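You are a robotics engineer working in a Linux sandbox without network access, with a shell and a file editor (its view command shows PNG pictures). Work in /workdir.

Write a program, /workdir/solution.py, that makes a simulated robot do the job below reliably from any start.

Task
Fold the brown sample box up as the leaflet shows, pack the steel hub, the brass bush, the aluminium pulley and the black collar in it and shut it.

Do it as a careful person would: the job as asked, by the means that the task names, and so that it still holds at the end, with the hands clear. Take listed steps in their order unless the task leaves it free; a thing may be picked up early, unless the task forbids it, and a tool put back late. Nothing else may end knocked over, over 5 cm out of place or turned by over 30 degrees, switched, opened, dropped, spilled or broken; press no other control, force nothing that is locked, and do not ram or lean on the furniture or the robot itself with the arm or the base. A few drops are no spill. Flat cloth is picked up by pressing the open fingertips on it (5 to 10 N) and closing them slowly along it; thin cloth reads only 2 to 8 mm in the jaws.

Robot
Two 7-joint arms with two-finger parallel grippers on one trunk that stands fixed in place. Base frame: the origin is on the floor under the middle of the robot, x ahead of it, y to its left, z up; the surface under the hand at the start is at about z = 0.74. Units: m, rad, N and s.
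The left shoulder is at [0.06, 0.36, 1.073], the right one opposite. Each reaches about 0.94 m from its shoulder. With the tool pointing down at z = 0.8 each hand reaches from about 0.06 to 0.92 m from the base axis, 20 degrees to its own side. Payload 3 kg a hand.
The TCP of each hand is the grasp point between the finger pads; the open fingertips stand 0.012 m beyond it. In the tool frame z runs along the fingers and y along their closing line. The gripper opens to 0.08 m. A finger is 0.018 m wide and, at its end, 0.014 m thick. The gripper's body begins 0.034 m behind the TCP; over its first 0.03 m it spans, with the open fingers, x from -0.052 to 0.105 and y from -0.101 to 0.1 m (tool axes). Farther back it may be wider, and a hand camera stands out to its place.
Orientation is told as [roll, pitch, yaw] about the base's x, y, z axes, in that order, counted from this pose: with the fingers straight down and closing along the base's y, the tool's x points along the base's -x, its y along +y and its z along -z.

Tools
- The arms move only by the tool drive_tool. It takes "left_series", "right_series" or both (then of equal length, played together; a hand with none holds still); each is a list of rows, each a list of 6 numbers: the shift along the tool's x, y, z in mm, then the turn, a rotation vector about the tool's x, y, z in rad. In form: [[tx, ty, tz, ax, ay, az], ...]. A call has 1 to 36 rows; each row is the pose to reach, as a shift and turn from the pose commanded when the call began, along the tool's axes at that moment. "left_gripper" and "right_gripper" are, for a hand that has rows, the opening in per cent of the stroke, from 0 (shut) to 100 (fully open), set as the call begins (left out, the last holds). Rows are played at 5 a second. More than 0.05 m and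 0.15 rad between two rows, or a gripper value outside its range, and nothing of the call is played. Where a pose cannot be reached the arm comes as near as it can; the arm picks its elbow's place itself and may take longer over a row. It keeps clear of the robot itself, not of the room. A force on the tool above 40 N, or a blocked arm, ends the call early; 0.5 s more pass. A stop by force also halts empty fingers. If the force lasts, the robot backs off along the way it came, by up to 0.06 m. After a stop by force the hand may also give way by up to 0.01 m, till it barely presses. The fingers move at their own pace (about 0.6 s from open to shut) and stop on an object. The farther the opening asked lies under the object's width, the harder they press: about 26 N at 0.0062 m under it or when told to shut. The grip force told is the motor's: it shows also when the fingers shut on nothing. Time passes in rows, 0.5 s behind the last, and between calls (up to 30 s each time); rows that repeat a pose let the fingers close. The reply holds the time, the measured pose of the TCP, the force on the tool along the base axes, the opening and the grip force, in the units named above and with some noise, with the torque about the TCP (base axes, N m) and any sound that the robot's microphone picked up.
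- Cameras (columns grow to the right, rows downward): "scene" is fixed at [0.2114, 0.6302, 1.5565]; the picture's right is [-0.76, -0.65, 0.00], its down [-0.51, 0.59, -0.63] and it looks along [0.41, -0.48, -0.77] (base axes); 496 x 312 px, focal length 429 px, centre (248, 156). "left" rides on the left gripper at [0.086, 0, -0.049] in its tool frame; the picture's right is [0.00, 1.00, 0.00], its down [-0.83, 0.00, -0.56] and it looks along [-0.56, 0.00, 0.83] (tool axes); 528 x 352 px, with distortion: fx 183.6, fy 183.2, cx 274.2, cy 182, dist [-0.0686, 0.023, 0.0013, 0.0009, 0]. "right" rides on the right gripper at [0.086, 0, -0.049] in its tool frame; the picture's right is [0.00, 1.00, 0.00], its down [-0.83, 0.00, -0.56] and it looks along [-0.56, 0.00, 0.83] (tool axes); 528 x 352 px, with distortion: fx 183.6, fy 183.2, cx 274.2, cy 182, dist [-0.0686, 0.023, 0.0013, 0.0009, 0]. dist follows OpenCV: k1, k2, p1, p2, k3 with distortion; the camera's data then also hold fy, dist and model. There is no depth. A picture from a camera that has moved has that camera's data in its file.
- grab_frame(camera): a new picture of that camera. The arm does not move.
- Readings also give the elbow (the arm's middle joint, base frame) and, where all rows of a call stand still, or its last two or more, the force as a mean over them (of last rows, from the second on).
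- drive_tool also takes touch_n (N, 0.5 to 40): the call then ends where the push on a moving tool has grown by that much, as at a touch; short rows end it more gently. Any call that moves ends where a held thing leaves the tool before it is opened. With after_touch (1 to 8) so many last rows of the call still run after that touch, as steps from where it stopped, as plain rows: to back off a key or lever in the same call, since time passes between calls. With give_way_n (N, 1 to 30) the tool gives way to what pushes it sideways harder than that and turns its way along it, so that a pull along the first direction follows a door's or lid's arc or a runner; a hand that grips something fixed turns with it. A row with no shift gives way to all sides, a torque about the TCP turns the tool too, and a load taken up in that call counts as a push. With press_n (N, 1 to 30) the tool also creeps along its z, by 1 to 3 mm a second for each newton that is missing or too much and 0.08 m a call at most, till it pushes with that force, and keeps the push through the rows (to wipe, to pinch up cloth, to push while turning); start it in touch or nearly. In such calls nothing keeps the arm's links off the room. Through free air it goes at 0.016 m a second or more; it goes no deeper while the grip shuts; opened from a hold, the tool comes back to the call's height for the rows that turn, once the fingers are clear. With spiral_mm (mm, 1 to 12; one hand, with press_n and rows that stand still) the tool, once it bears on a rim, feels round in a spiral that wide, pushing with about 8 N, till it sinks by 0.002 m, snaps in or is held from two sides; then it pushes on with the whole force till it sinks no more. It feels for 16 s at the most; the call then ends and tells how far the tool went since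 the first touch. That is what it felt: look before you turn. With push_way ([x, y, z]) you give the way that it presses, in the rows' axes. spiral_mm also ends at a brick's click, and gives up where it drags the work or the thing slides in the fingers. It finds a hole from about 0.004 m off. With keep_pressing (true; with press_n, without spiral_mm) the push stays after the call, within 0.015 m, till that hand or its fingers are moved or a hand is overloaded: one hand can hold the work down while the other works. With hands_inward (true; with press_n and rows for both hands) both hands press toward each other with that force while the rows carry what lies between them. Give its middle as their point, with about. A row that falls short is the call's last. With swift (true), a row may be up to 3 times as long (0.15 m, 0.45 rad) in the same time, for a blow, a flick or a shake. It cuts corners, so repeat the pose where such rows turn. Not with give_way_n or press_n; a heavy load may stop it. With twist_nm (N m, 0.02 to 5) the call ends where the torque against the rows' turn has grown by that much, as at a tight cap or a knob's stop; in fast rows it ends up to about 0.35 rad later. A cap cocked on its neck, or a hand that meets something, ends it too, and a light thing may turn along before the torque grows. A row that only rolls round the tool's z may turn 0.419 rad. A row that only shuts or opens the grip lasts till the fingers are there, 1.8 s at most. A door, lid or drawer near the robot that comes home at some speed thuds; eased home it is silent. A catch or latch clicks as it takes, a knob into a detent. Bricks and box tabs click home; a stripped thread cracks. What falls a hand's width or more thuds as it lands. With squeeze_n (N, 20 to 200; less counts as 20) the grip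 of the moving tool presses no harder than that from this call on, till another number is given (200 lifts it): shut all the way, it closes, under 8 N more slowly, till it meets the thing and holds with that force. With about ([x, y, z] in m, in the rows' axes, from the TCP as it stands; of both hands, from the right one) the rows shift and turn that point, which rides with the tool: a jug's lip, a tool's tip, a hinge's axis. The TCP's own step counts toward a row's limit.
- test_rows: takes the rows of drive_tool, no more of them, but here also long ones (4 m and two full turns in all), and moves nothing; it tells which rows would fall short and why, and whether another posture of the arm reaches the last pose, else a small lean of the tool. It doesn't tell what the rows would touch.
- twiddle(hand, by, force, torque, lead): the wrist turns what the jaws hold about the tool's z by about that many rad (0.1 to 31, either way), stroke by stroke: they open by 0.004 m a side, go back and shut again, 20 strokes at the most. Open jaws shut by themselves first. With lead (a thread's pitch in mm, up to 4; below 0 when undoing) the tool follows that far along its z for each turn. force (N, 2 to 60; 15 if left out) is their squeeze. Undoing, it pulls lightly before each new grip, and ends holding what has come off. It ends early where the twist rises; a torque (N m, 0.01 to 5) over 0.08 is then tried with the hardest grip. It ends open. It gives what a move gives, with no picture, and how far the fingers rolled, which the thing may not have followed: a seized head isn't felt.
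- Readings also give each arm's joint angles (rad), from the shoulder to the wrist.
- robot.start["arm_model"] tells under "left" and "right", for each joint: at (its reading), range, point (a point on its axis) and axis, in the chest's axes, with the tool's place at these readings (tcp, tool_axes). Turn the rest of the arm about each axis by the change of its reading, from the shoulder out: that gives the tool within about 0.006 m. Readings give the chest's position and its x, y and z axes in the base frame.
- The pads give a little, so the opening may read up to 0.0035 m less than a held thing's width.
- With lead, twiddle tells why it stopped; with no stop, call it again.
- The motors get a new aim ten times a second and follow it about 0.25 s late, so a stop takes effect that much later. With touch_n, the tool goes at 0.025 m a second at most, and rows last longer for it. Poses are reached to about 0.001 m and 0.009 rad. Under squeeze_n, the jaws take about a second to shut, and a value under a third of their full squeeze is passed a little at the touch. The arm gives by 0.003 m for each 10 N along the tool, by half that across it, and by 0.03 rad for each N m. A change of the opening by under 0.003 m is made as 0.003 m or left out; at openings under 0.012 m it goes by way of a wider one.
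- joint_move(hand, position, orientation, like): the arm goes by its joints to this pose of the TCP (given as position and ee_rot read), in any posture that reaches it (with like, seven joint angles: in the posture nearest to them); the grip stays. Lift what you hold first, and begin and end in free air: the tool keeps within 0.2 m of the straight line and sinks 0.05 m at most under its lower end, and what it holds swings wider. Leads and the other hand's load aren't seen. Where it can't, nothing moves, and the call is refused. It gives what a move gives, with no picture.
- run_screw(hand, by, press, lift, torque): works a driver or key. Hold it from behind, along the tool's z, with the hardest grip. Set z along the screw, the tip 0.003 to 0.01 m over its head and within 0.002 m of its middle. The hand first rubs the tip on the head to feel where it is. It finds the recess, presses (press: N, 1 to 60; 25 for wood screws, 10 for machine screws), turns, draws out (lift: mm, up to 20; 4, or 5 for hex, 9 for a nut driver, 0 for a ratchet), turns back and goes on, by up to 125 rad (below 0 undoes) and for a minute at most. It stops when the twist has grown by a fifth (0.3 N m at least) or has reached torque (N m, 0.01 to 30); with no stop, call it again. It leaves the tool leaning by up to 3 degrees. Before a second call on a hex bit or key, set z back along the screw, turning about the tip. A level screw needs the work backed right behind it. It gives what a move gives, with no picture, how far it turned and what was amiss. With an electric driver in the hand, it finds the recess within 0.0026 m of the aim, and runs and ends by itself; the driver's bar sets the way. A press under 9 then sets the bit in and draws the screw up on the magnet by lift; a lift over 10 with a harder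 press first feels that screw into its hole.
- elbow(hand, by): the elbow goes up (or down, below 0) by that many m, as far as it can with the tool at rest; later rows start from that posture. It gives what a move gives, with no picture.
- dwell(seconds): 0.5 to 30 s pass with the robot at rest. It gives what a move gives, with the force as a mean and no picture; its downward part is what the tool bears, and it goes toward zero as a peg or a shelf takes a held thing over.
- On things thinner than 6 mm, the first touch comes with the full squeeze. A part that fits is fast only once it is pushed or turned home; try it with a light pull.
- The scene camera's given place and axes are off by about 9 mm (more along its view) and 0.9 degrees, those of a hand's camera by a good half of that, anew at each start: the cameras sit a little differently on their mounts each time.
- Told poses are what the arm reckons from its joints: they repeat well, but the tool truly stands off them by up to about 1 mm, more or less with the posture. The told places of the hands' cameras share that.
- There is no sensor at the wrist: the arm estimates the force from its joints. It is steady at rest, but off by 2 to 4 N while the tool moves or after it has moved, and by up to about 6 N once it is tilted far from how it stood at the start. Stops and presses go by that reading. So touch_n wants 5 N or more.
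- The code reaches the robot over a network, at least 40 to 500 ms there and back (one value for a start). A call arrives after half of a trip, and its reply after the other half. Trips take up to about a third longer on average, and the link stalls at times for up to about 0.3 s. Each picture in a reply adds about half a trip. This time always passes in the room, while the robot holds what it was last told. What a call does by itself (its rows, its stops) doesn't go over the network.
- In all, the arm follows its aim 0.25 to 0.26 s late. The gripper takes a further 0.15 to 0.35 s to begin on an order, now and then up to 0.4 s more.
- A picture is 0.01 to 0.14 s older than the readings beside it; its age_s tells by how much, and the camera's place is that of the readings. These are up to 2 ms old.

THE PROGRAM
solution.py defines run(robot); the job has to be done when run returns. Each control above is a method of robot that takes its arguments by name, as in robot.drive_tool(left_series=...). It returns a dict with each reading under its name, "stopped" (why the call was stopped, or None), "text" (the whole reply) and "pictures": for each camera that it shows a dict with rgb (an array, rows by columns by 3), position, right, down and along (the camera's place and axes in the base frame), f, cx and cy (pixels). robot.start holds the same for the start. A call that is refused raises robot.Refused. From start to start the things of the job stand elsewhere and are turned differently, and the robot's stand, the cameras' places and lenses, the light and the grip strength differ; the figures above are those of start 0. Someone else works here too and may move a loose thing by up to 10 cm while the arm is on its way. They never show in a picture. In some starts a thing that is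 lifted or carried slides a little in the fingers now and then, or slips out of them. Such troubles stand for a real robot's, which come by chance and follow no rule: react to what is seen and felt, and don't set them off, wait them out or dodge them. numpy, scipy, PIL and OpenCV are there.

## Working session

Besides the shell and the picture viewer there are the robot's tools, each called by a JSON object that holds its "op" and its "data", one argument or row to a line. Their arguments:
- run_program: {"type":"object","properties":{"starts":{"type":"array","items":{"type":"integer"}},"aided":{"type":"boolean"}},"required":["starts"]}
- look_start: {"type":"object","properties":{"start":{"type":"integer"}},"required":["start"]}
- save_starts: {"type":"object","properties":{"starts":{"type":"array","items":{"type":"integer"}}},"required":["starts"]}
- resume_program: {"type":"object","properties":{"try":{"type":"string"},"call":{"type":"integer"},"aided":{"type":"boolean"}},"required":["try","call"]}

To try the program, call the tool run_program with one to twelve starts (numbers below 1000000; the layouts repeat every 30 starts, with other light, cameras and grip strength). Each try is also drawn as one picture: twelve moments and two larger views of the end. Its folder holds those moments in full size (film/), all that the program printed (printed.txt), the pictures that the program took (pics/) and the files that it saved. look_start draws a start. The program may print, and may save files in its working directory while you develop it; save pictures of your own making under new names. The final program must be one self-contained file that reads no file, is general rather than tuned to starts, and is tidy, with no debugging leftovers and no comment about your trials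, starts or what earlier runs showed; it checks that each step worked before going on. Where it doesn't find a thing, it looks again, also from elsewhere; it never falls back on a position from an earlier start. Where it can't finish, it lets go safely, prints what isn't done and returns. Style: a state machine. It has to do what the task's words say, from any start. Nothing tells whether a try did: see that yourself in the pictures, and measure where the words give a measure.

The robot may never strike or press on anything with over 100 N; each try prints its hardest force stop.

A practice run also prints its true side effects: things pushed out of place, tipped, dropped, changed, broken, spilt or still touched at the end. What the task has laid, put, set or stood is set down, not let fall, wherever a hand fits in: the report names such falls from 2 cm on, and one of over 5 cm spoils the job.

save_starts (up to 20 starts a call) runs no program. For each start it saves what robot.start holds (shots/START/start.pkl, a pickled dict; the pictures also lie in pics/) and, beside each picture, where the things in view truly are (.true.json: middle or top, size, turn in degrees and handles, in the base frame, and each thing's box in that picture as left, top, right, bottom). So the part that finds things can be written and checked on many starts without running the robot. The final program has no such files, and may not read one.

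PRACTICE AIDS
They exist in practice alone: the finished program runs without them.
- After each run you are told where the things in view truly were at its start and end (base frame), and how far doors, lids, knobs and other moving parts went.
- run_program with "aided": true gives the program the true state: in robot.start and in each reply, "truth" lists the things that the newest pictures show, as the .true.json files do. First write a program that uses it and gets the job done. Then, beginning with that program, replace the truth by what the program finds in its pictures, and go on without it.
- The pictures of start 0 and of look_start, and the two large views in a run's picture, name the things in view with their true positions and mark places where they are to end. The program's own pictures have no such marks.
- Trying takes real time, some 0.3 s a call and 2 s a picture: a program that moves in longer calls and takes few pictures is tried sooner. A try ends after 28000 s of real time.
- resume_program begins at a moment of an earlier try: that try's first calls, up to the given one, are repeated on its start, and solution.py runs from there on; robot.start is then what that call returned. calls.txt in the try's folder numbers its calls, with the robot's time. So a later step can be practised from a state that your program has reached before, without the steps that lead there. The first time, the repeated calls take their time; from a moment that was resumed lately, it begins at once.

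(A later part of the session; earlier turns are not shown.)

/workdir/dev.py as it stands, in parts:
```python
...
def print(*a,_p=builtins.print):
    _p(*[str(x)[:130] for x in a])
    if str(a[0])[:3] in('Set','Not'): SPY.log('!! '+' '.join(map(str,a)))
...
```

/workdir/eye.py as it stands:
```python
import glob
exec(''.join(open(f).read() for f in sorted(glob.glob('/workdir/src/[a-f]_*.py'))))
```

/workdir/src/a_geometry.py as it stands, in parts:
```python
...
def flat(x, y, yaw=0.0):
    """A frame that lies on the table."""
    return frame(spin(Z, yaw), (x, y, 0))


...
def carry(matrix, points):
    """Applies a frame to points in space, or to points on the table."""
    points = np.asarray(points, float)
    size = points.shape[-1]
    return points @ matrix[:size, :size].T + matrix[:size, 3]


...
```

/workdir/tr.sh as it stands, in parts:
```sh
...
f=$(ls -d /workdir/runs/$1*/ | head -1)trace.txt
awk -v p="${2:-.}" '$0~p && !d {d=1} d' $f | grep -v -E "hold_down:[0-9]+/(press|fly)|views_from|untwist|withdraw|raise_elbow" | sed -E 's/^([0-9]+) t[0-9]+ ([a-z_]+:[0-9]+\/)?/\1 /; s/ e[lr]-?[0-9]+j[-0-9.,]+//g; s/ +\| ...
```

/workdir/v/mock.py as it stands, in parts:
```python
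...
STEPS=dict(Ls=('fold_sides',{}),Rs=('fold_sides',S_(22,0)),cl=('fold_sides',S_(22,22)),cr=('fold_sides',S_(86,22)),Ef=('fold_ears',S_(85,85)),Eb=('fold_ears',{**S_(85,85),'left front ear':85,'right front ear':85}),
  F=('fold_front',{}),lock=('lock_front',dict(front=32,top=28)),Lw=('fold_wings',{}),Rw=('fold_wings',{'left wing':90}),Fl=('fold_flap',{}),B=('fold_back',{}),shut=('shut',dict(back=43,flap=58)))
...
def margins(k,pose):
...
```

```bash
cd /workdir; show(){ sed -n $2p runs/101_start$1/trace.txt | sed -E 's/^([0-9]+) t[0-9]+ /\1 /; s/\(the readings.*//' | cut -c1-${3:-260}; echo; }; show 9 745,757;  show 9 796,812; show 20 584,594; show 20 650,662; show 21 358,382 180
```

```text
# [745] part in box aluminium pulley [-0.3  0.1]
# [745] part in box steel hub [-0.6  0.6]
# [745] part in box brass bush [-1.4  0.7]
# [745] part in box black collar [-1.2 -0.1]
# [745] == shut Ls89 Rs88 Lf90 Rf90 Lb85 Rb85 F90 Top80 In100 B42 Lw92 Rw93 Fl56
746 look:1358/rise:722 R(-1.6,20.3,178.2)F(-0,-1,-1)w80 |  
747 views_from:1333/fly:676 L(-137.1,140.0,283.0)F(-0,-2,-1)w80 R(26.9,24.4,180.4)F(-1,0,-2)w80 |  e arm can: row 7 (row 7: the arm would meet the other arm; short by 0.022 m and 0.017 rad) [ 0.6 -0.4  0.2  2.6  0.1  0.9  0.4] [ 0.3  0.   0.3  2.4 -0.   0.7 -0
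748 views_from:1333/fly:676 L(-136.4,134.8,276.9)F(-1,-1,-0)w80 R(36.5,26.6,181.4)F(0,-0,-1)w80 |  e arm can: row 1 (row 1: the arm would meet the other arm; short by 0.019 m and 0.017 rad) [ 0.6 -0.4  0.2  2.6  0.1  0.9  0.4] [ 0.2  0.1  0.3  2.4 -0.   0.7 -1
749 views_from:1333/fly:676 L(-134.2,126.9,270.5)F(0,-2,-1)w80 R(45.0,27.8,183.2)F(0,0,-0)w80 |  e arm can: row 1 (row 1: the arm would meet the other arm; short by 0.015 m and 0.017 rad) [ 0.6 -0.3  0.2  2.6  0.1  0.9  0.4] [ 0.2  0.1  0.3  2.4 -0.   0.7 -1.2
750 views_from:1333/fly:676 L(-123.5,52.6,201.9)F(0,-2,0)w80 R(81.6,34.1,186.1)F(1,0,-1)w80 | B43 e arm can: row 5 (row 5: the arm would meet the other arm; short by 0.018 m and 0.017 rad) [ 0.6 -0.1  0.3  2.5  0.   0.7  0.5] [ 0.2  0.1  0.3  2.3 -0.1  0.7 -1.
!! Setback while shutting the lid: the left and right hand could not get to its place
751 run:1298/withdraw:1316 R(81.7,34.0,185.9)F(0,-0,-2)w80 | B42 
752 run:1298/withdraw:1317 R(81.3,33.8,256.2)F(1,-1,0)w80 |  

791 look:1358/rise:722 L(0.4,63.1,177.5)F(-1,-1,-2)w60 R(-1.3,-155.4,179.5)F(2,-1,-1)w0 |  
792 views_from:1333/fly:676 L(-119.8,44.3,189.7)F(1,-2,-0)w80 R(120.7,42.1,189.5)F(1,-1,-0)w80 |  
# [794] look err(-0.6,0.6,0.0) fit0.81 Lid91-1
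795 level_lid:1253/fly:676 R(-1.1,-39.4,110.4)F(-0,0,1)w80 er-95j-0.9,1.3 | B89 
796 shut:1655/level_lid:1254 R(-1.3,-39.3,70.0)F(1,-1,-1)w80 |  
797 shut:1655/level_lid:1255 R(-1.0,-39.6,50.3)F(0,-2,1)w80 | Lid93 Fl87 
798 level_lid:1256/wait:602 |  
799 shut:1655/level_lid:1257 R(-1.1,-39.9,65.1)F(-0,-1,-0)w80 |  
800 level_lid:1258/rise:722 R(-1.0,-40.0,107.9)F(1,-0,-1)w80 |  
801 views_from_above:1337/rise:722 R(0.8,-41.7,121.9)F(1,-1,-1)w80 |   STOP stopped in row 1 (left hand): the force on the tool passed its limit at 40 N 
!! Setback while shutting the lid: stopped in row 1 (left hand): the force on the tool passed its limit at 40 N 
802 run:1298/withdraw:1316 R(0.9,-41.0,121.9)F(0,-1,-0)w80 |  
803 run:1298/withdraw:1317 R(0.7,-40.9,192.1)F(-1,-1,-2)w80 |  
804 run:1298/withdraw:1318 L(-147.5,107.1,251.7)F(1,-1,-0)w80 R(27.3,-105.3,252.0)F(-1,-0,-0)w80 |  
# [804] == shut Ls89 Rs89 Lf90 Rf90 Lb89 Rb89 F90 Top80 In100 B89 Lid93 Lw91 Rw93 Fl86
805 views_from_above:1338/fly:676 L(-165.4,327.2,449.8)F(1,-1,-0)w80 R(13.3,-95.5,450.0)F(-1,-1,0)w80 er-131j-1.9,2.6 |  
806 raise_elbow:694/<lambda>:1722 er-73j-2.3,2.8 |  right hand out of reach, approached as far as the arm can: row 1

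580 put:1434/grip:715 R(39.1,27.0,7.5)F(-3,-1,2)w37 |  
581 pack_part:1497/put:1435 R(38.3,27.4,32.8)F(-2,-1,1)w37 |  
582 put:1436/rise:722 R(38.1,27.4,98.6)F(-1,1,-0)w37 |  
583 look:1358/rise:722 R(37.8,26.5,178.6)F(-3,1,-0)w37 |  
584 views_from:1333/fly:676 L(-139.2,75.3,223.6)F(0,1,-1)w80 R(63.8,30.1,181.8)F(-3,-1,1)w80 |  arm can: row 10 (row 10: the arm would meet the other arm; short by 0.015 m and 0.017 rad) [ 0.3  0.1  0.5  2.3 -0.   0.8  0.4] [ 0.7  0.3 -0.3  2.1  0.1  0.8 -1.3]
585 views_from:1333/fly:676 L(-136.1,70.8,220.3)F(-0,1,-1)w80 R(69.0,31.0,182.3)F(-2,-2,2)w80 |  the arm can: row 1 (row 1: the arm would meet the other arm; short by 0.004 m and 0.0 rad) [ 0.3  0.1  0.5  2.2 -0.1  0.8  0.4] [ 0.6  0.3 -0.3  2.1  0.1  0.8 -1.4
586 views_from:1333/fly:676 L(-131.9,63.0,211.1)F(1,0,-1)w80 R(80.4,32.2,183.9)F(-1,1,2)w80 |  the arm can: row 2 (row 2: the arm would meet the other arm; short by 0.006 m and 0.0 rad) [ 0.3  0.1  0.5  2.2 -0.1  0.8  0.4] [ 0.6  0.3 -0.2  2.   0.1  0.8 -1.6]
587 views_from:1333/fly:676 L(-125.7,56.0,203.4)F(-2,0,0)w80 R(91.4,33.4,185.6)F(-0,-0,3)w80 |  the arm can: row 2 (row 2: the arm would meet the other arm; short by 0.004 m and 0.0 rad) [ 0.3  0.2  0.5  2.2 -0.1  0.8  0.4] [ 0.6  0.3 -0.2  2.   0.1  0.8 -1.8]
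!! Setback while packing the parts: the left and right hand could not get to its place
588 run:1298/withdraw:1316 R(91.3,33.5,185.7)F(-1,-0,3)w80 |  
589 run:1298/withdraw:1317 R(90.8,33.0,256.0)F(-2,-1,1)w80 |  

# [643] look err(-0.1,-0.1,0.3) fit0.80 Lid92-1
644 level_lid:1253/fly:676 R(-0.3,-41.2,110.7)F(-2,-1,2)w80 er-132j-0.8,1.1 | B90 
645 raise_elbow:694/<lambda>:1722 er-132j-0.8,1.1 |  right hand out of reach, approached as far as the arm can: row 1
646 shut:1655/level_lid:1254 R(0.5,-41.0,70.3)F(-1,-0,2)w80 |  
647 shut:1655/level_lid:1255 R(0.4,-40.3,52.1)F(-1,1,1)w80 | Lid93 
648 level_lid:1256/wait:602 |  
649 shut:1655/level_lid:1257 R(-0.3,-40.5,65.1)F(-2,-1,0)w80 |  
650 level_lid:1258/rise:722 R(-0.2,-41.0,108.5)F(-3,1,1)w80 |  
651 views_from_above:1337/rise:722 R(-0.1,-41.2,115.4)F(-3,0,-0)w80 |   STOP stopped in row 1 (right hand): the force on the tool passed its limit at 40 N 
!! Setback while shutting the lid: stopped in row 1 (right hand): the force on the tool passed its limit at 40 N 
652 run:1298/withdraw:1316 R(-0.2,-41.3,115.3)F(-3,-1,-0)w80 |  
653 run:1298/withdraw:1317 R(-0.4,-41.4,184.4)F(2,-2,0)w80 |  
654 run:1298/withdraw:1318 L(-149.0,106.7,249.9)F(1,0,-0)w80 R(28.4,-104.9,245.3)F(-1,-1,2)w80 |  

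367 views_from_above:1338/fly:676 L(-172.1,340.7,448.9)F(-2,2,-2)w80 R(37.4,-69.1,449.7)F(1,1,0)w80 |  
# [369] look err(-0.3,0.6,0.2) fit0.96 
370 views_from:1333/fly:676 L(-0.6,260.4,169.9)F(-1,2,0)w80 R(0.2,-119.3,170.2)F(2,1,2)w80 | B-1 
# [372] look err(-0.3,2.2,0.1) fit0.80 
373 fold_panel:1008/fly:676 L(-139.6,208.9,100.1)F(-3,1,-1)w80 R(45.0,209.6,102.6)F(-0,1,1)w80 | B-0 
374 fold_panel:1008/fly:676 L(-140.2,209.2,65.2)F(-1,1,1)w80 R(44.5,209.5,67.8)F(0,0,2)w80 |  
375 hold_down:941/fly:676 R(44.6,209.4,32.3)F(2,2,4)w56 |  
376 hold_down:942/press:726 R(44.1,209.9,10.4)F(0,1,3)w56 |  
377 hold_down:942/press:728 R(44.4,210.2,5.3)F(-0,2,5)w56 |  
378 hold_down:942/press:734 R(44.0,210.3,5.1)F(-2,-2,14)w56 |  
379 hold_down:942/press:734 R(44.1,210.2,5.0)F(-3,-3,19)w56 |  
380 hold_down:942/press:734 R(44.1,210.2,4.9)F(-3,-4,21)w56 |  
381 feel_edge:965/fly:676 L(-137.8,207.4,29.5)F(-2,2,0)w32 |  
382 lift_edge:982/feel_edge:966 L(-137.2,207.5,3.8)F(1,1,-0)w32 |  
383 lift_edge:982/feel_edge:967 L(-137.1,207.5,0.3)F(-3,2,8)w32 |  
384 feel_edge:969/slide:960 L(-137.1,207.3,1.2)F(0,1,2)w32 |  
385 feel_edge:972/slide:960 L(-132.2,206.9,1.2)F(-6,1,3)w32 |  
386 feel_edge:972/slide:960 L(-132.0,206.9,1.2)F(-9,1,4)w32 |  
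387 feel_edge:972/slide:960 L(-131.9,206.3,1.2)F(-12,0,5)w32 |  
388 feel_edge:972/slide:960 L(-131.8,206.3,1.2)F(-12,-0,5)w32 |  
389 feel_edge:972/slide:960 L(-131.8,206.3,1.2)F(-12,-0,5)w32 |  
390 feel_edge:972/slide:960 L(-131.8,206.3,1.2)F(-12,0,5)w32 |  
391 feel_edge:972/slide:960 L(-131.8,206.3,1.2)F(-12,0,5)w32 |  
!! Setback while folding the wings: the edge of the card was not felt
392 run:1298/withdraw:1316 L(-132.6,207.2,1.4)F(-3,1,-0)w48 |  
```

```bash
cd /workdir; ls runs/101_start21; sed -n 385,392p runs/101_start21/calls.txt | cut -c1-400; sed -n 395,440p runs/101_start21/trace.txt | grep -E 'slide|look|fly' | sed -E 's/^([0-9]+) t[0-9]+ /\1 /' | cut -c1-150; cat src/f_plan.py
```

```text
calls.txt
film
film.png
pics
printed.txt
rec.pkl
solution.py
state_0.pkl
state_131.pkl
state_217.pkl
state_24.pkl
state_262.pkl
state_299.pkl
state_349.pkl
state_396.pkl
state_423.pkl
trace.txt
385 882.8 s drive_tool
386 884.2 s drive_tool
387 885.9 s drive_tool
388 887.0 s drive_tool
389 888.2 s drive_tool
390 889.4 s drive_tool
391 890.6 s drive_tool
392 892.8 s drive_tool
408 feel_edge:965/fly:676 L(-138.3,208.9,29.7)F(-2,1,-1)w32 |  
411 feel_edge:969/slide:960 L(-138.1,209.8,1.4)F(-1,2,3)w32 |  
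412 feel_edge:972/slide:960 L(-132.5,209.4,1.3)F(-3,2,2)w32 |  
413 feel_edge:972/slide:960 L(-132.1,209.3,1.4)F(-9,5,5)w32 |  
414 feel_edge:972/slide:960 L(-131.8,209.3,1.5)F(-11,5,6)w32 |  
415 feel_edge:972/slide:960 L(-131.8,209.3,1.5)F(-11,5,6)w32 |  
416 feel_edge:972/slide:960 L(-131.7,209.2,1.5)F(-11,5,6)w32 |  
417 feel_edge:972/slide:960 L(-131.7,209.2,1.5)F(-11,5,6)w32 |  
418 feel_edge:972/slide:960 L(-131.7,209.2,1.4)F(-12,5,6)w32 |  
424 views_from:1333/fly:676 L(-2.1,261.9,171.3)F(-1,1,1)w80 R(-5.6,-117.3,170.8)F(1,2,3)w80 | B-1 
# [426] look err(-0.4,2.6,-0.1) fit0.78 Lw1-2 Rw0-1
427 fold_panel:1008/fly:676 L(-138.9,209.9,101.0)F(-1,2,-0)w80 R(44.0,210.0,102.2)F(1,1,1)w80 | B-0 
428 fold_panel:1008/fly:676 L(-139.1,209.9,65.6)F(-3,-0,0)w80 R(44.0,209.9,67.3)F(1,1,2)w80 |  
429 hold_down:941/fly:676 R(43.4,210.2,32.3)F(1,2,2)w56 |  
436 feel_edge:965/fly:676 L(-136.3,207.6,31.2)F(-2,1,-1)w32 |  
439 feel_edge:969/slide:960 L(-135.2,207.5,1.2)F(-2,2,1)w32 |  
440 feel_edge:972/slide:960 L(-132.5,207.3,1.3)F(-6,2,2)w32 |  
441 feel_edge:972/slide:960 L(-132.1,207.4,1.2)F(-9,3,3)w32 |  
442 feel_edge:972/slide:960 L(-131.9,207.8,1.4)F(-12,3,5)w32 |  
443 feel_edge:972/slide:960 L(-131.8,207.9,1.4)F(-12,3,5)w32 |  
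444 feel_edge:972/slide:960 L(-131.8,207.9,1.4)F(-12,3,5)w32 |  
445 feel_edge:972/slide:960 L(-131.8,207.9,1.4)F(-12,3,5)w32 |  
446 feel_edge:972/slide:960 L(-131.8,207.9,1.4)F(-12,3,5)w32 |  
# ---------------------------------------------------------------- where to work

class Stage:
    """A way for the box to lie while it is worked on. All points are in the box frame."""

    def __init__(self, yaw, centre, zone, on_table, in_air, wrists):
        self.yaw = yaw                           # at which the arms are least in each other's way
        self.centre = np.array(centre, float)    # the point that should lie midway between the arms
        self.zone = np.array(zone, float)        # no part may lie within these
        self.on_table = np.array(on_table)       # these need table under them
        self.in_air = np.array(in_air)           # these, with their heights, must keep clear of the leaflet
        self.wrists = wrists                     # these must be within reach

    def slack(self, bench, poses):
        """The least of all margins for each of these poses (x, y, yaw) of the box."""
        def placed(points):
            return poses[:, None, :2] + np.array(points) @ np.stack([unit(yaws).T, unit(yaws + 90).T], axis=1)

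        yaws = poses[:, 2]
        centres = placed([self.centre])[:, 0].T
        margins = [bench.margin(placed(self.on_table)), bench.room(placed(self.in_air[:, :2]), self.in_air[:, 2])]
        margins += [reach_margin(hand, placed(points)) + 15 for hand, points in self.wrists.items()]
        margins += [38 - 0.1 * np.abs(centres[1] - 45) - 1.5 * np.abs(yaws - self.yaw - bearing(centres) + 5)]
        return np.column_stack(margins).min(axis=1)


TRAY_ZONE = [(165, 60), (135, -135), (60, -205), (-60, -205), (-135, -135), (-165, 60), (-122, 250), (-66, 307),
             (66, 307), (122, 250)]
LID_ZONE = [(95, -95), (-95, -95), (-155, 170), (-155, 250), (-60, 335), (60, 335), (155, 250), (155, 170)]
CARD_RIM = [(135, 0, 20), (135, 110, 20), (122, 180, 20), (122, 248, 20), (66, 307, 20)]

EDGE_STAGE = Stage(                              # the fingers get under the left side and the inner wall
    yaw=-22, centre=(0, 0), zone=TRAY_ZONE,
    on_table=[(-145, 33), (-145, -33), (55, -188), (-55, -188)],
    in_air=CARD_RIM + [(230, 0, 70), (165, 100, 85)],
    wrists={'left': [(-155, 0), (0, 160)], 'right': [(140, 0), (0, -195)]})
TRAY_STAGE = Stage(                              # the right side, the creasing of both sides, the ears
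    yaw=-22, centre=(0, 0), zone=TRAY_ZONE,
    on_table=[(-42, -150), (-47, -115), (-80, 5)],
    in_air=CARD_RIM + [(255, 0, 45), (240, 60, 35), (238, 115, 35), (205, 185, 40), (150, 215, 45), (238, -115, 35)],
    wrists={'left': [(170, 113), (-170, 113), (-160, 0)], 'right': [(160, 0), (170, -113), (0, -150)]})
WING_STAGE = Stage(
    yaw=-36, centre=(0, 196), zone=LID_ZONE,
    on_table=[(0, -10), (-135, 174), (-135, 240)],
    in_air=CARD_RIM + [(245, 207, 45), (205, 260, 45), (170, 307, 46)],
    wrists={'left': [(-150, 207), (0, 260)], 'right': [(150, 207), (0, -120)]})
LID_STAGE = Stage(                               # the flap, the back wall, packing and shutting
    yaw=-25, centre=(0, 196), zone=LID_ZONE,
    on_table=[(-70, -65), (70, -65), (-33, 315)],
    in_air=CARD_RIM + [(100, 350, 46), (100, 385, 45), (50, 430, 45), (0, 460, 45)],
    wrists={'left': [(-120, 40), (0, 470), (0, 60)], 'right': [(120, 40), (0, -139), (0, 160)]})


def plan(bench, *stages):
    """The best pose of the box for each of the stages; one for all, if that leaves margins enough."""
    poses = np.mgrid[300:700:8, -340:200:8, -66:1:3].reshape(3, -1).T.astype(float)
    slacks = np.array([stage.slack(bench, poses) for stage in stages])
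    if slacks.min(axis=0).max() > 18:
        slacks[:] = slacks.min(axis=0)
    return {stage: poses[slack.argmax()] for stage, slack in zip(stages, slacks)}


MIDDLE = np.array([0.0, 62.0])                   # of the flat blank

# Where two fingertips can press on the card to drag it: (point, bearing of the line between them,
# creases that must be flat).
DRAG_SPOTS = [
    ((0, 287), 0, ('back', 'lid', 'flap')),
    ((104, 147), 90, ('right side', 'right wing')),
    ((-104, 147), 90, ('left side', 'left wing')),
    ((0, -100), 0, ('left side', 'right side', 'front')),
    ((0, 205), 0, ('back', 'lid')),
]


def footprint(box):
    """Points of the box's rims as seen from above, in the box frame."""
    return edge_points(panel_frames({**box, 'x': 0, 'y': 0, 'yaw': 0}), slice(None, None, 3))[:, :2]


def route(box, goal, bench):
    """Frames that lead the box to a pose in small steps, giving way to what stands on the table."""
    outline = footprint(box)
    turn = (goal[2] - box['yaw'] + 270) % 360 - 270
    start, end = carry(box_frame(box), MIDDLE), carry(flat(*goal), MIDDLE)
    count = 1 + int(max(abs(turn) / 6, np.linalg.norm(end - start) / 25))
    frames = [box_frame(box)]
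    for share in np.arange(1, count) / count:
        pose = flat(*(start + share * (end - start)), box['yaw'] + share * turn) @ flat(*-MIDDLE)
        while bench.room(carry(pose, outline)).min() < 25 and bench.margin(carry(pose, MIDDLE)) > 90:
            pose = flat(-4, 0) @ pose
        frames.append(pose)
    return frames + [flat(*goal)]


def choose_drag(box, frames, bench):
    """The hold that takes the box farthest along a route: (hand, point, azimuth in the box frame, frames)."""
    best, best_count = None, 1
    for hand in HANDS:
        for point, line, creases in DRAG_SPOTS:
            if max(abs(box[name]) for name in creases) > 8:
                continue
            for azimuth in (line + 90, line - 90):
                count = 0
                for pose in frames:
                    place = pose @ flat(*point, azimuth)
                    if (bench.margin(carry(place, [(0, 47), (0, -47)])).min() < 20
                            or bench.room(carry(place, HAND_OUTLINE), 46).min() < 15
                            or reach_margin(hand, place[:2, 3]) < 15
                            or turn_margin(hand, bearing(place[:, 0])) < 35
                            or apart(frames[0], pose)[1] > 65):
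                        break
                    count += 1
                if count > best_count:
                    best, best_count = (hand, point, azimuth, frames[:count]), count
    if best is None:
        raise Setback('there is no hold on the box to drag it by')
    return best


def parking_place(bench, busy, others, start):
    """A free place for a part; `busy` maps the distance from where the box will be worked on."""
    margins = [bench.margins - 35, bench.rooms - 70, busy - 32, reach_margin('right', GRID)]
    margins += [(np.linalg.norm(GRID - other, axis=-1) - 62) for other in others]
    slack = np.min(margins, axis=0)
    far_side = np.maximum(GRID[..., 1], 0)
    score = np.minimum(slack, 14) - 0.01 * np.linalg.norm(GRID - start, axis=-1) - 0.03 * far_side
    return GRID[np.unravel_index(score.argmax(), score.shape)]


def place_inside(radius, others):
    """A place on the box's floor with room for a part and for the fingers at its sides."""
    places = lattice(48, 1.5)
    x, y = places.T
    gaps = [64 - radius - np.abs(x), y + 60 - radius, 33 - y]
    for other_radius, other in others:
        gaps.append(np.linalg.norm(places - other, axis=1) - radius - other_radius)
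        gaps += [np.linalg.norm(places + (side * (radius + 10), 0) - other, axis=1) - 10 - other_radius
                 for side in (-1, 1)]
    off_corner = np.hypot(np.abs(x) - 36, np.abs(y + 1.5) - 28.5)
    return places[(np.minimum(np.min(gaps, axis=0), 4) - 0.02 * off_corner).argmax()]


def grasp_lean(place):
    """How far the right wrist has to lean back toward its shoulder to reach a place."""
    distance = np.linalg.norm(place - SHOULDER['right'])
    return min(0.28 * (distance - 765), 33) if distance > 785 else 0.0


def grasp_attitude(place, lean, others, box, bench):
    """The attitude in which the right hand has most room to take or leave a part."""
    rims = edge_points(panel_frames(box))
    walls = rims[rims[:, 2] > 30, :2]

    def room(azimuth):
        hand = flat(*place, azimuth)
        body, fingers = carry(hand, HAND_OUTLINE), carry(hand, [(0, y) for y in (-47, -32, 32, 47)])
        gaps = [bench.room(body).min(), turn_margin('right', azimuth) - 35]
        gaps += [np.linalg.norm(fingers - other, axis=1).min() - 34 for other in others]
        gaps.append(np.linalg.norm(fingers[:, None] - rims[:, :2], axis=-1).min() + 5)
        if len(walls):
            gaps.append(np.linalg.norm(body[:, None] - walls, axis=-1).min() - 25)
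        return min(*gaps, 20) - 0.02 * abs(azimuth - 240)

    outward = 360 + bearing(place - SHOULDER['right'])
    azimuth = max(outward + np.arange(-20, 21, 10) if lean else range(120, 420, 10), key=room)
    return attitude(azimuth, *-lean * unit(azimuth))


def round_part(base, rotation, place):
    """For each height of the fingers' lowest edge, the pose with the jaws round an upright part."""
    return lambda height: tool(base, rotation, (*place, height + np.abs(rotation[2]) @ CAMERA_EDGE), (0, 0, 0))
```

```bash
cd /workdir; cat v/mock.py | head -90; echo ------; cat v/ext.py | head -60; echo -----; cat kin.py | head -50
```

```text
import sys,glob,json,io,contextlib; sys.path.insert(0,'/workdir'); sys.path.insert(0,'/workdir/v')
exec(''.join(open(f).read() for f in sorted(glob.glob('/workdir/src/[a-z]_*.py'))))
np.set_printoptions(precision=0,suppress=True,linewidth=200)
class Mock(Arms):
    def __init__(s): s.aim={h:None for h in HANDS}; s.rec=[]; s.reading={'stopped':None}; s.clicks=0
    def pose(s,h): return s.aim[h]
    def force(s,h): return 30*(np.array([s.aim[h][0,0],s.aim[h][1,0],0])+Z)
    def width(s,h): return 9
    def grip_force(s,h): return 0
    def wait(s,t): pass
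    def raise_elbow(s,h): pass
    def is_twisted(s): return False
    def play(s,paths,step=0,turn=0,jaws=None,rest=0,**o):
        poses=s.rows({h:p if isinstance(p,list) else [p] for h,p in paths.items()},30,12)
        for k in range(len(next(iter(poses.values())))):
            for h,p in poses.items(): s.aim[h]=p[k]
            s.rec.append(dict(s.aim))
def record(name,yaw,**angles):
    """poses in the box frame"""
    M=Mock(); J=Job.__new__(Job); J.arms=M; J.folder=Folder(M); J.box=new_box(0,0,yaw); J.box.update(angles)
    J.view=lambda h:None; b=J.base
    M.aim={h:tool(b,attitude(a),p) for h,(a,p) in {'left':(90,(0,260,170)),'right':(-90,(0,-120,170))}.items()}
    globals()['locate']=lambda v,box,c=():(box,1)
    J.lay=lambda *a:None
    def verify(*a): J.look(); raise StopIteration
    J.verify=verify
    try: getattr(J,name)()
    except StopIteration: pass
    inv=np.linalg.inv(b); return {h:np.array([inv@r[h] for r in M.rec]) for h in HANDS}
S_=lambda *v:{'left side':v[0],'right side':v[1]}
STEPS=dict(Ls=('fold_sides',{}),Rs=('fold_sides',S_(22,0)),cl=('fold_sides',S_(22,22)),cr=('fold_sides',S_(86,22)),Ef=('fold_ears',S_(85,85)),Eb=('fold_ears',{**S_(85,85),'left front ear':85,'right front ear':85}),
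  F=('fold_front',{}),lock=('lock_front',dict(front=32,top=28)),Lw=('fold_wings',{}),Rw=('fold_wings',{'left wing':90}),Fl=('fold_flap',{}),B=('fold_back',{}),shut=('shut',dict(back=43,flap=58)))
REC={k:record(n,-30,**a) for k,(n,a) in STEPS.items()}
BODY=np.array([(x,y,z,1) for x,y,z in [(105,20,-34),(105,-20,-34),(105,0,-75),(32,100,-34),(32,-100,-34),(-32,100,-34),(-32,-100,-34),(-52,0,-34),(0,54,12),(0,-54,12),(65,0,-180),(-65,0,-180),(0,65,-180),(0,-65,-180)]],float)
def leaflet(s):
    for c in ('scene','left','right'):
        t=json.load(open(f'/workdir/shots/{s}/pics/000_{c}.true.json')); t=t if isinstance(t,list) else t.get('things',t)
        for x in t:
            if x['name']=='leaflet': return flat(1000*x['centre'][0],1000*x['centre'][1],x['yaw']+90)
def leaf_gap(L,p):
    q=carry(np.linalg.inv(L),p); dx=(-96.5+0.5*np.minimum(q[...,2],265)-q[...,0])*0.9; dy=np.abs(q[...,1])-210
    return np.where((dx>0)&(dy>0),np.hypot(dx,dy),np.maximum(dx,dy))
def chains(h,P):
    z=P[:,:3,2]; W=P[:,:3,3]-210*z; s=np.array([*SHOULDER[h],333.]); u=s-W; u[:,2]=0; u-=z*(u*z).sum(1,keepdims=True); u/=np.linalg.norm(u,axis=1,keepdims=True); C=W+88*u
    v=s-W; v-=z*(v*z).sum(1,keepdims=True); far=719-np.linalg.norm(W+88*v/np.linalg.norm(v,axis=1,keepdims=True)-s,axis=1)
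    L=np.linalg.norm(C-s,axis=1,keepdims=True); Lc=np.minimum(L,719); t=(326.6**2-392.8**2+Lc*Lc)/(2*Lc); e=(C-s)/L; n=Z-e*e[:,2:]; n/=np.linalg.norm(n,axis=1,keepdims=True)
    return W,C,s+t*e+np.sqrt(np.maximum(326.6**2-t*t,0))*n,far,L[:,0]-215
def line(a,b,n): return a[:,None]+(b-a)[:,None]*np.linspace(0,1,n)[:,None]
def margins(k,pose):
    B=flat(*pose); P={h:B@REC[k][h] for h in HANDS}; ch={h:chains(h,P[h]) for h in HANDS}; o={}
    o['far']=min(ch[h][3].min() for h in HANDS); o['near']=min(ch[h][4].min() for h in HANDS)
    g=[]
    for h in HANDS:
        Q=P[OTHER[h]]; W,C,E=ch[h][:3]; fore=line(C,C+0.5*(E-C),5)
        at=lambda *p:(Q@np.array([*p,1.]))[:,:3]
        for pts,r in ((line(at(0,-66,-75),at(0,66,-75),5),147),(line(at(0,0,-110),at(0,0,-182),3),175)):
            g.append(np.linalg.norm(fore[:,:,None]-pts[:,None],axis=-1).min()-r)
    o['arm']=min(g); o['pts']=np.concatenate([(P[h]@BODY.T)[:,:3].transpose(0,2,1).reshape(-1,3) for h in HANDS])
    return o
if __name__=='__main__':
    print({k:len(v['left']) for k,v in REC.items()}); print([ (s,) for s in range(30) if leaflet(s) is None])
    for s,T,L in ((13,(524,48),(440,-112)),(5,(524,0),(484,-280)),(6,(564,8),(516,-280)),(21,(428,48),(436,-200)),(2,(444,48),(388,-104)),(10,(612,48),(556,-144)),(20,(572,-16),(532,-136))):
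        o=''
        for i,k in enumerate(STEPS):
            m=margins(k,(*T,-25) if i<7 else (*L,-35)); lg=leaf_gap(leaflet(s),m['pts']).min() if leaflet(s) is not None else 99
            o+=f" {k}:"+''.join(f"{n[0]}{v:.0f}" for n,v in (('far',m['far']),('near',m['near']),('arm',m['arm']),('leaf',lg)) if v<20)
        print(s,o)
------
from mock import *
for i,k in enumerate(STEPS):
    o=k.ljust(5)
    for yaw in (-15,-25,-35,-45,-55):
        c=np.array([0,0] if i<7 else [0,196]); org=np.array([540,45])-carry(flat(0,0,yaw),c)
        m=margins(k,(*org,yaw)); p=m['pts']; e=p[:,0]-0.5*np.minimum(p[:,2],265)-540; j=e.argmax()
        o+=f" | {e.max():.0f} a{m['arm']:.0f} f{m['far']:.0f}"
        if yaw==(-25 if i<7 else -35):
            n=len(REC[k]['left'])*len(BODY); h=HANDS[j//n]; P=REC[k][h][j%n//len(BODY)]; w=f"  {h[0]} tip{carry(P,TIP)} {heading(P)} pt{j%len(BODY)}"
    print(o,w)
-----
import numpy as np,pickle
from scipy.spatial.transform import Rotation as Rot
AM=pickle.load(open('/workdir/shots/13/start.pkl','rb'))['arm_model']
def fk(h,q,am=AM):
    m=am[h]; R=np.eye(3); t=np.zeros(3); pts=[]; axs=[]
    for p,a,q0,qi in zip(m['point'],m['axis'],m['at'],q):
        p=np.array(p); a=np.array(a)/np.linalg.norm(a)
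        pts.append(R@p+t); axs.append(R@a)
        Ri=Rot.from_rotvec(a*(qi-q0)).as_matrix()
        t=R@(p-Ri@p)+t; R=R@Ri
    return np.array(pts)+[0,0,1.073],np.array(axs),R@m['tcp']+t+[0,0,1.073],R@np.array(m['tool_axes']).T
def segd(a,b,c,d):
    s=np.linspace(0,1,41)[:,None]; P=a+(b-a)*s; Q=c+(d-c)*s
    D=np.linalg.norm(P[:,None]-Q[None],axis=-1); i=np.unravel_index(D.argmin(),D.shape); return D.min(),i[0]/40,i[1]/40
def segs(h,q):
    p,a,t,R=fk(h,q)
    return {'fore':(p[3],p[4]),'wr':(p[4],p[6]),'fl':(p[6]-R[:,2]*0.05,t-R[:,2]*0.1)}
```

```bash
cd /workdir/v; cat > arm1.py <<'E'
from mock import *
for k in STEPS:
    i=list(STEPS).index(k); o=k.ljust(5)
    for cx in (440,520,600):
      for yaw in (-15,-25,-35,-45):
        c=np.array([0,0] if i<8 else [0,196]); org=np.array([cx,45])-carry(flat(0,0,yaw),c)
        o+=f" {margins(k,(*org,yaw))['arm']:4.0f}"
      o+=' |'
    print(o)
print(margins('Lw',(425,-130,-26))['arm'])
E
python3 arm1.py; cd ..; grep -h '== lay_blank' runs/101_*/trace.txt | cut -c1-150; grep -H 'Setback\|== fold_wings' runs/101_start21/trace.txt | cut -c1-100; sed -n 120,137p runs/101_start20/trace.txt | cut -c1-150;  sed -n 172,203p runs/101_start14/trace.txt | cut -c1-150
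```

```text
Ls      23   37   52   66 |   16   30   45   59 |   11   25   40   54 |
Rs      14   28   41   54 |    8   22   35   49 |    4   17   31   44 |
cl      35   52   68   76 |   27   44   60   70 |   21   38   54   66 |
cr      60   71   66   56 |   55   66   63   52 |   51   63   60   49 |
Ef      50   35   21    7 |   46   31   16    3 |   42   27   13   -2 |
Eb      25   12   -1  -14 |   19    6   -7  -21 |   15    1  -12  -26 |
F       43   56   70   69 |   32   51   64   63 |   21   42   59   59 |
lock    53   40   27   14 |   49   36   23   10 |   46   33   19    6 |
Lw      -2   11   24   37 |   -9    4   18   31 |  -18   -1   13   26 |
Rw      -4    9   22   36 |  -10    2   16   29 |  -19   -3   11   25 |
Fl      16    3  -11  -24 |   11   -2  -16  -30 |    7   -6  -20  -34 |
B       98  114  122  125 |   92  109  119  124 |   88  104  117  123 |
shut     1   21   39   59 |   -8   14   32   51 |  -19    7   27   45 |
6.502438295150824
# [26] == lay_blank  [[548, 52, -21], [548, 52, -21], [484, -116, -30], [484, -116, -30]]
# [26] == lay_blank  [[628, -4, -27], [572, 36, -18], [500, -124, -39], [596, -132, -27]]
# [26] == lay_blank  [[596, 36, -24], [532, 84, -18], [460, -108, -36], [540, -140, -27]]
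# [25] == lay_blank  [[580, 76, -24], [580, 76, -24], [532, -164, -36], [532, -164, -36]]
# [25] == lay_blank  [[436, 28, -24], [436, 28, -24], [412, -124, -30], [412, -124, -30]]
# [26] == lay_blank  [[580, 20, -15], [580, 20, -15], [524, -140, -27], [524, -140, -27]]
# [24] == lay_blank  [[436, -12, -27], [436, -12, -27], [404, -124, -27], [404, -124, -27]]
# [25] == lay_blank  [[548, 52, -21], [476, 84, -15], [420, -132, -39], [492, -124, -24]]
# [25] == lay_blank  [[588, 44, -15], [516, 60, -15], [452, -116, -36], [532, -92, -21]]
# [58] == lay_blank  [[588, 44, -15], [516, 60, -15], [452, -116, -36], [532, -92, -21]]
# [25] == lay_blank  [[484, 36, -15], [404, 4, -12], [460, -188, -45], [436, -100, -21]]
runs/101_start21/trace.txt:# [349] == fold_wings Ls89 Rs89 Lf90 Rf90 Lb84 Rb83 F90 Top81 In98
runs/101_start21/trace.txt:!! Setback while folding the wings: the edge of the card was not felt
runs/101_start21/trace.txt:# [396] == fold_wings Ls89 Rs89 Lf90 Rf90 Lb84 Rb83 F90 Top81 In98
runs/101_start21/trace.txt:!! Setback while folding the wings: the edge of the card was not felt
runs/101_start21/trace.txt:# [423] == fold_wings Ls89 Rs89 Lf90 Rf90 Lb84 Rb83 F90 Top81 In98
runs/101_start21/trace.txt:!! Setback while folding the wings: the edge of the card was not felt
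124 t222 hold_down:941/fly:676 R(42.0,-19.1,32.2)F(-3,-0,2)w56 |  
125 t224 hold_down:942/press:726 R(42.6,-18.4,9.3)F(-2,-1,3)w56 |  
126 t226 hold_down:942/press:728 R(42.7,-18.3,5.7)F(-5,-3,7)w56 |  
127 t228 hold_down:942/press:734 R(42.6,-18.6,5.5)F(-6,-3,14)w56 |  
128 t229 hold_down:942/press:734 R(42.4,-18.6,5.4)F(-8,-5,21)w56 |  
129 t230 feel_edge:965/fly:676 L(-151.4,-1.8,30.8)F(-1,1,1)w32 |  
130 t232 lift_edge:982/feel_edge:966 L(-150.6,-1.5,5.2)F(-1,-0,2)w32 |  
131 t235 lift_edge:982/feel_edge:967 L(-151.4,-1.8,1.5)F(-4,-1,8)w32 |  
132 t237 feel_edge:969/slide:960 L(-151.5,-1.7,2.0)F(-1,0,1)w32 |  
133 t240 feel_edge:972/slide:960 L(-145.5,-1.8,2.2)F(-1,-1,0)w32 |  
134 t241 feel_edge:972/slide:960 L(-144.9,-1.7,2.5)F(-5,-0,0)w32 |  
135 t243 feel_edge:972/slide:960 L(-144.6,-1.7,2.4)F(-7,-1,2)w32 |  
136 t244 feel_edge:972/slide:960 L(-144.2,-1.8,2.4)F(-10,-1,4)w32 |  
137 t246 feel_edge:972/slide:960 L(-143.8,-1.8,2.5)F(-12,-0,4)w32 |  
138 t247 feel_edge:972/slide:960 L(-144.0,-1.8,2.5)F(-12,0,4)w32 |  
139 t248 feel_edge:972/slide:960 L(-144.2,-1.5,2.5)F(-12,0,4)w32 |  
!! Setback while folding the sides up: the edge of the card was not felt
140 t250 run:1298/withdraw:1316 L(-144.3,4.3,2.2)F(-5,3,2)w48 |  
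172 t360 lay:1529/drag:1509 L(-3.1,285.4,3.1)F(5,-2,16)w79 |  
173 t363 lay:1529/drag:1509 L(-4.5,285.4,3.3)F(5,-2,17)w79 |  
174 t366 drag:1510/rise:722 L(-6.5,286.0,47.6)F(-1,0,-1)w80 |  
175 t368 views_from_above:1337/rise:722 L(-7.2,285.4,147.4)F(-1,-1,-1)w80 |  
176 t372 views_from_above:1338/fly:676 L(-179.1,128.5,449.4)F(-1,-0,0)w80 R(-38.1,-308.9,450.5)F(-2,-1,0)w80 |  
# [178] look err(1.1,-0.8,0.4) fit0.83 
179 t377 views_from:1333/fly:676 L(2.1,258.5,169.3)F(-1,-0,-0)w80 R(0.0,-120.4,170.3)F(-1,-1,-0)w80 | B-1 
# [181] look err(0.9,0.5,-0.1) fit0.73 
182 t382 fold_panel:1008/fly:676 L(-41.1,19.0,101.6)F(-1,1,-0)w80 R(155.0,1.4,100.6)F(-1,0,0)w80 | B-0 
183 t383 fold_panel:1008/fly:676 L(-40.8,19.2,66.7)F(0,0,1)w80 R(155.2,1.0,65.2)F(-1,-2,0)w80 |  
184 t384 hold_down:941/fly:676 L(-41.4,19.0,31.9)F(-2,0,-0)w56 |  
185 t386 hold_down:942/press:726 L(-40.6,18.4,10.0)F(-1,1,-2)w56 |  
186 t389 hold_down:942/press:728 L(-40.3,18.8,5.2)F(-2,0,5)w56 |  
187 t390 hold_down:942/press:734 L(-40.3,18.8,5.0)F(-5,1,15)w56 |  
188 t391 hold_down:942/press:734 L(-40.5,18.6,4.9)F(-8,1,22)w56 |  
189 t393 feel_edge:965/fly:676 R(151.3,2.0,31.3)F(-0,-1,-0)w32 |  
190 t395 lift_edge:982/feel_edge:966 R(151.1,2.2,5.1)F(-2,-2,0)w32 |  
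191 t398 lift_edge:982/feel_edge:967 R(150.7,3.0,0.7)F(-1,-3,3)w32 |  
192 t399 feel_edge:969/slide:960 R(150.2,3.3,1.5)F(-1,-3,-1)w32 |  
193 t402 feel_edge:972/slide:960 R(145.6,3.7,2.4)F(2,-1,0)w32 | Rs1 
194 t404 feel_edge:972/slide:960 R(145.3,3.3,2.7)F(6,0,-0)w32 |  
195 t406 feel_edge:972/slide:960 R(145.0,3.1,3.1)F(8,1,-1)w32 | Rs2 
196 t407 feel_edge:972/slide:960 R(144.7,3.0,3.0)F(11,-0,-1)w32 |  
197 t408 feel_edge:972/slide:960 R(144.9,2.7,3.7)F(15,1,-1)w32 |  
198 t416 fold_panel:1012/lift_edge:1000 R(135.4,3.8,5.1)F(0,-3,1)w32 | Rs-0 
199 t424 fold_panel:1012/lift_edge:1000 R(135.5,2.8,5.8)F(-2,-0,-2)w32 |  
200 t430 fold_panel:1012/lift_edge:1001 R(118.6,3.1,32.6)F(0,-2,1)w32 |  
201 t432 fold_panel:1012/lift_edge:1002 R(155.1,3.4,45.9)F(-0,-1,-1)w32 |  
202 t434 fold_panel:1015/rise:722 L(-40.9,19.8,87.8)F(-1,1,-0)w56 R(155.7,3.0,88.3)F(-0,-1,1)w32 |  
203 t438 views_from:1333/fly:676 L(-2.3,261.1,169.9)F(-4,-1,-1)w80 R(1.1,-117.8,170.4)F(-0,-2,0)w80 | B-1 
# [205] look err(0.4,0.9,0.2) fit0.74 Rs0-1
!! Setback while folding the sides up: the right side stands at -1 degrees
```

```bash
cd /workdir; cat v/inbox.py; grep -n 'part in box\|spots\|== pack\|== shut\|# .* part ' runs/101_start10/trace.txt runs/101_start14/trace.txt runs/101_start20/trace.txt | cut -c1-130 | awk -F: '$2>480'
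```

```text
import sys,pickle,json; sys.path.insert(0,'/workdir')
from eye import *
R=pickle.load(open('/workdir/runs/098_start13/rec.pkl','rb')); r=[x for x in R if x['kind']=='locate' and x['n']==506][0]
c=Camera(); c.balance,c.mount=r['cams']['right']
p=json.load(open('/workdir/runs/098_start13/pics/569_right.json')); p['rgb']=cv2.imread('/workdir/runs/098_start13/pics/569_right.png')[...,::-1]
p=p.get('camera',p) if 'position' not in p else p
v=View(c,p); base=box_frame(r['true']); C=lattice(68,2.); C=C[np.abs(C[:,1])<58]
P={k:carry(np.linalg.inv(base),q[:2]) for k,q in r['parts'].items()}
d=np.array([np.linalg.norm(C-q,axis=1) for q in P.values()])
for n in PARTS:
    s=likeness(v,n,carry(base,C),CARD); print(n,[round(s[x<5].max(),2) for x in d],list(P),'free',round(s[d.min(0)>30].max(),3))
print(parts_inside(v,base),P)
for k,q in list(P.items())+[('floor',np.zeros(2)),('corner',np.array([-70,-55.]))]:
    pts=carry(base,q+14*unit(np.arange(0,360,30)).T); px=v.project(np.c_[pts,np.full(12,18)])[None]; print(k,sample(v.tint,px).mean().round(2),sample(v.shade,px).mean().round(2))
runs/101_start10/trace.txt:502:# [524] spots 1 5 1 3
runs/101_start10/trace.txt:575:# [600] == pack Ls89 Rs89 Lf90 Rf90 Lb85 Rb85 F90 Top80 In99 B45 Lw88 Rw93 Fl57
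runs/101_start10/trace.txt:580:# [606] part in box None None
runs/101_start10/trace.txt:585:# [611] spots 1 3 1 3
runs/101_start10/trace.txt:588:# [614] part aluminium pulley [-0.4 -0.6]
runs/101_start10/trace.txt:609:# [630] part steel hub [-0.6 -0.6]
runs/101_start10/trace.txt:631:# [646] part brass bush [-0.6 -0.2]
runs/101_start10/trace.txt:642:# [656] part brass bush [75.  54.8]
runs/101_start10/trace.txt:646:# [660] part black collar [ 0.  -1.6]
runs/101_start10/trace.txt:650:# [664] part black collar [ 0.8 -1.2]
runs/101_start10/trace.txt:671:# [680] part None None
runs/101_start10/trace.txt:677:# [687] part in box black collar [-0.1 -0.5]
runs/101_start10/trace.txt:678:# [687] part in box aluminium pulley [ 0.4 -0.4]
runs/101_start10/trace.txt:679:# [687] part in box steel hub [ 0.  -0.2]
runs/101_start10/trace.txt:680:# [687] part in box brass bush [-76.4 202.9]
runs/101_start10/trace.txt:681:# [687] == shut Ls89 Rs89 Lf90 Rf90 Lb85 Rb85 F90 Top80 In99 B42 Lw88 Rw93 Fl57
runs/101_start14/trace.txt:518:# [532] spots 1 4 1 1
runs/101_start14/trace.txt:589:# [606] == pack Ls89 Rs89 Lf90 Rf90 Lb85 Rb85 F90 Top81 In98 B45 Lw93 Rw94 Fl59
runs/101_start14/trace.txt:594:# [612] part in box black collar [-62.8 127.3]
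runs/101_start14/trace.txt:595:# [612] part in box None None
runs/101_start14/trace.txt:600:# [617] spots 1 4 3 3
runs/101_start14/trace.txt:603:# [620] part aluminium pulley [1. 1.]
runs/101_start14/trace.txt:624:# [636] part steel hub [0.  0.4]
runs/101_start14/trace.txt:648:# [653] part brass bush [0.2 0.4]
runs/101_start14/trace.txt:677:# [674] == pack Ls89 Rs89 Lf90 Rf90 Lb85 Rb85 F90 Top81 In98 B42 Lw93 Rw94 Fl59
runs/101_start14/trace.txt:682:# [680] part in box steel hub [1.2 0.7]
runs/101_start14/trace.txt:683:# [680] part in box aluminium pulley [0.4 0.6]
runs/101_start14/trace.txt:684:# [680] part in box brass bush [-0.4 -0.5]
runs/101_start14/trace.txt:685:# [680] part in box black collar [-64.7 126.9]
runs/101_start14/trace.txt:686:# [680] == shut Ls89 Rs89 Lf90 Rf90 Lb85 Rb85 F90 Top81 In98 B42 Lw93 Rw94 Fl59
runs/101_start14/trace.txt:696:# [688] == shut Ls89 Rs89 Lf90 Rf90 Lb85 Rb85 F90 Top81 In98 B44 Lw93 Rw94 Fl59
runs/101_start14/trace.txt:703:# [693] == shut Ls89 Rs89 Lf90 Rf90 Lb85 Rb85 F90 Top81 In98 B44 Lw93 Rw94 Fl59
runs/101_start20/trace.txt:510:# [522] == pack Ls89 Rs89 Lf90 Rf90 Lb85 Rb85 F90 Top80 In99 B43 Lw92 Rw94 Fl58
runs/101_start20/trace.txt:515:# [528] part in box black collar [-309.5  -39.9]
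runs/101_start20/trace.txt:516:# [528] part in box None None
runs/101_start20/trace.txt:522:# [534] spots 2 4 3 0
runs/101_start20/trace.txt:525:# [537] part aluminium pulley [1.  1.6]
runs/101_start20/trace.txt:548:# [554] part steel hub [0.4 1.4]
runs/101_start20/trace.txt:569:# [570] part brass bush [0.6 1.6]
runs/101_start20/trace.txt:596:# [590] == pack Ls89 Rs89 Lf90 Rf90 Lb85 Rb85 F90 Top80 In99 B41 Lw92 Rw94 Fl58
runs/101_start20/trace.txt:601:# [596] part in box steel hub [0.9 1.1]
runs/101_start20/trace.txt:602:# [596] part in box aluminium pulley [-0.5  0.7]
runs/101_start20/trace.txt:603:# [596] part in box brass bush [-0.7  0.1]
runs/101_start20/trace.txt:604:# [596] part in box black collar [-310.6  -42.9]
runs/101_start20/trace.txt:605:# [596] == shut Ls89 Rs89 Lf90 Rf90 Lb85 Rb85 F90 Top80 In99 B41 Lw92 Rw94 Fl58
runs/101_start20/trace.txt:663:# [654] == shut Ls89 Rs89 Lf90 Rf90 Lb89 Rb89 F90 Top80 In99 B90 Lid93 Lw92 Rw93 Fl87
```

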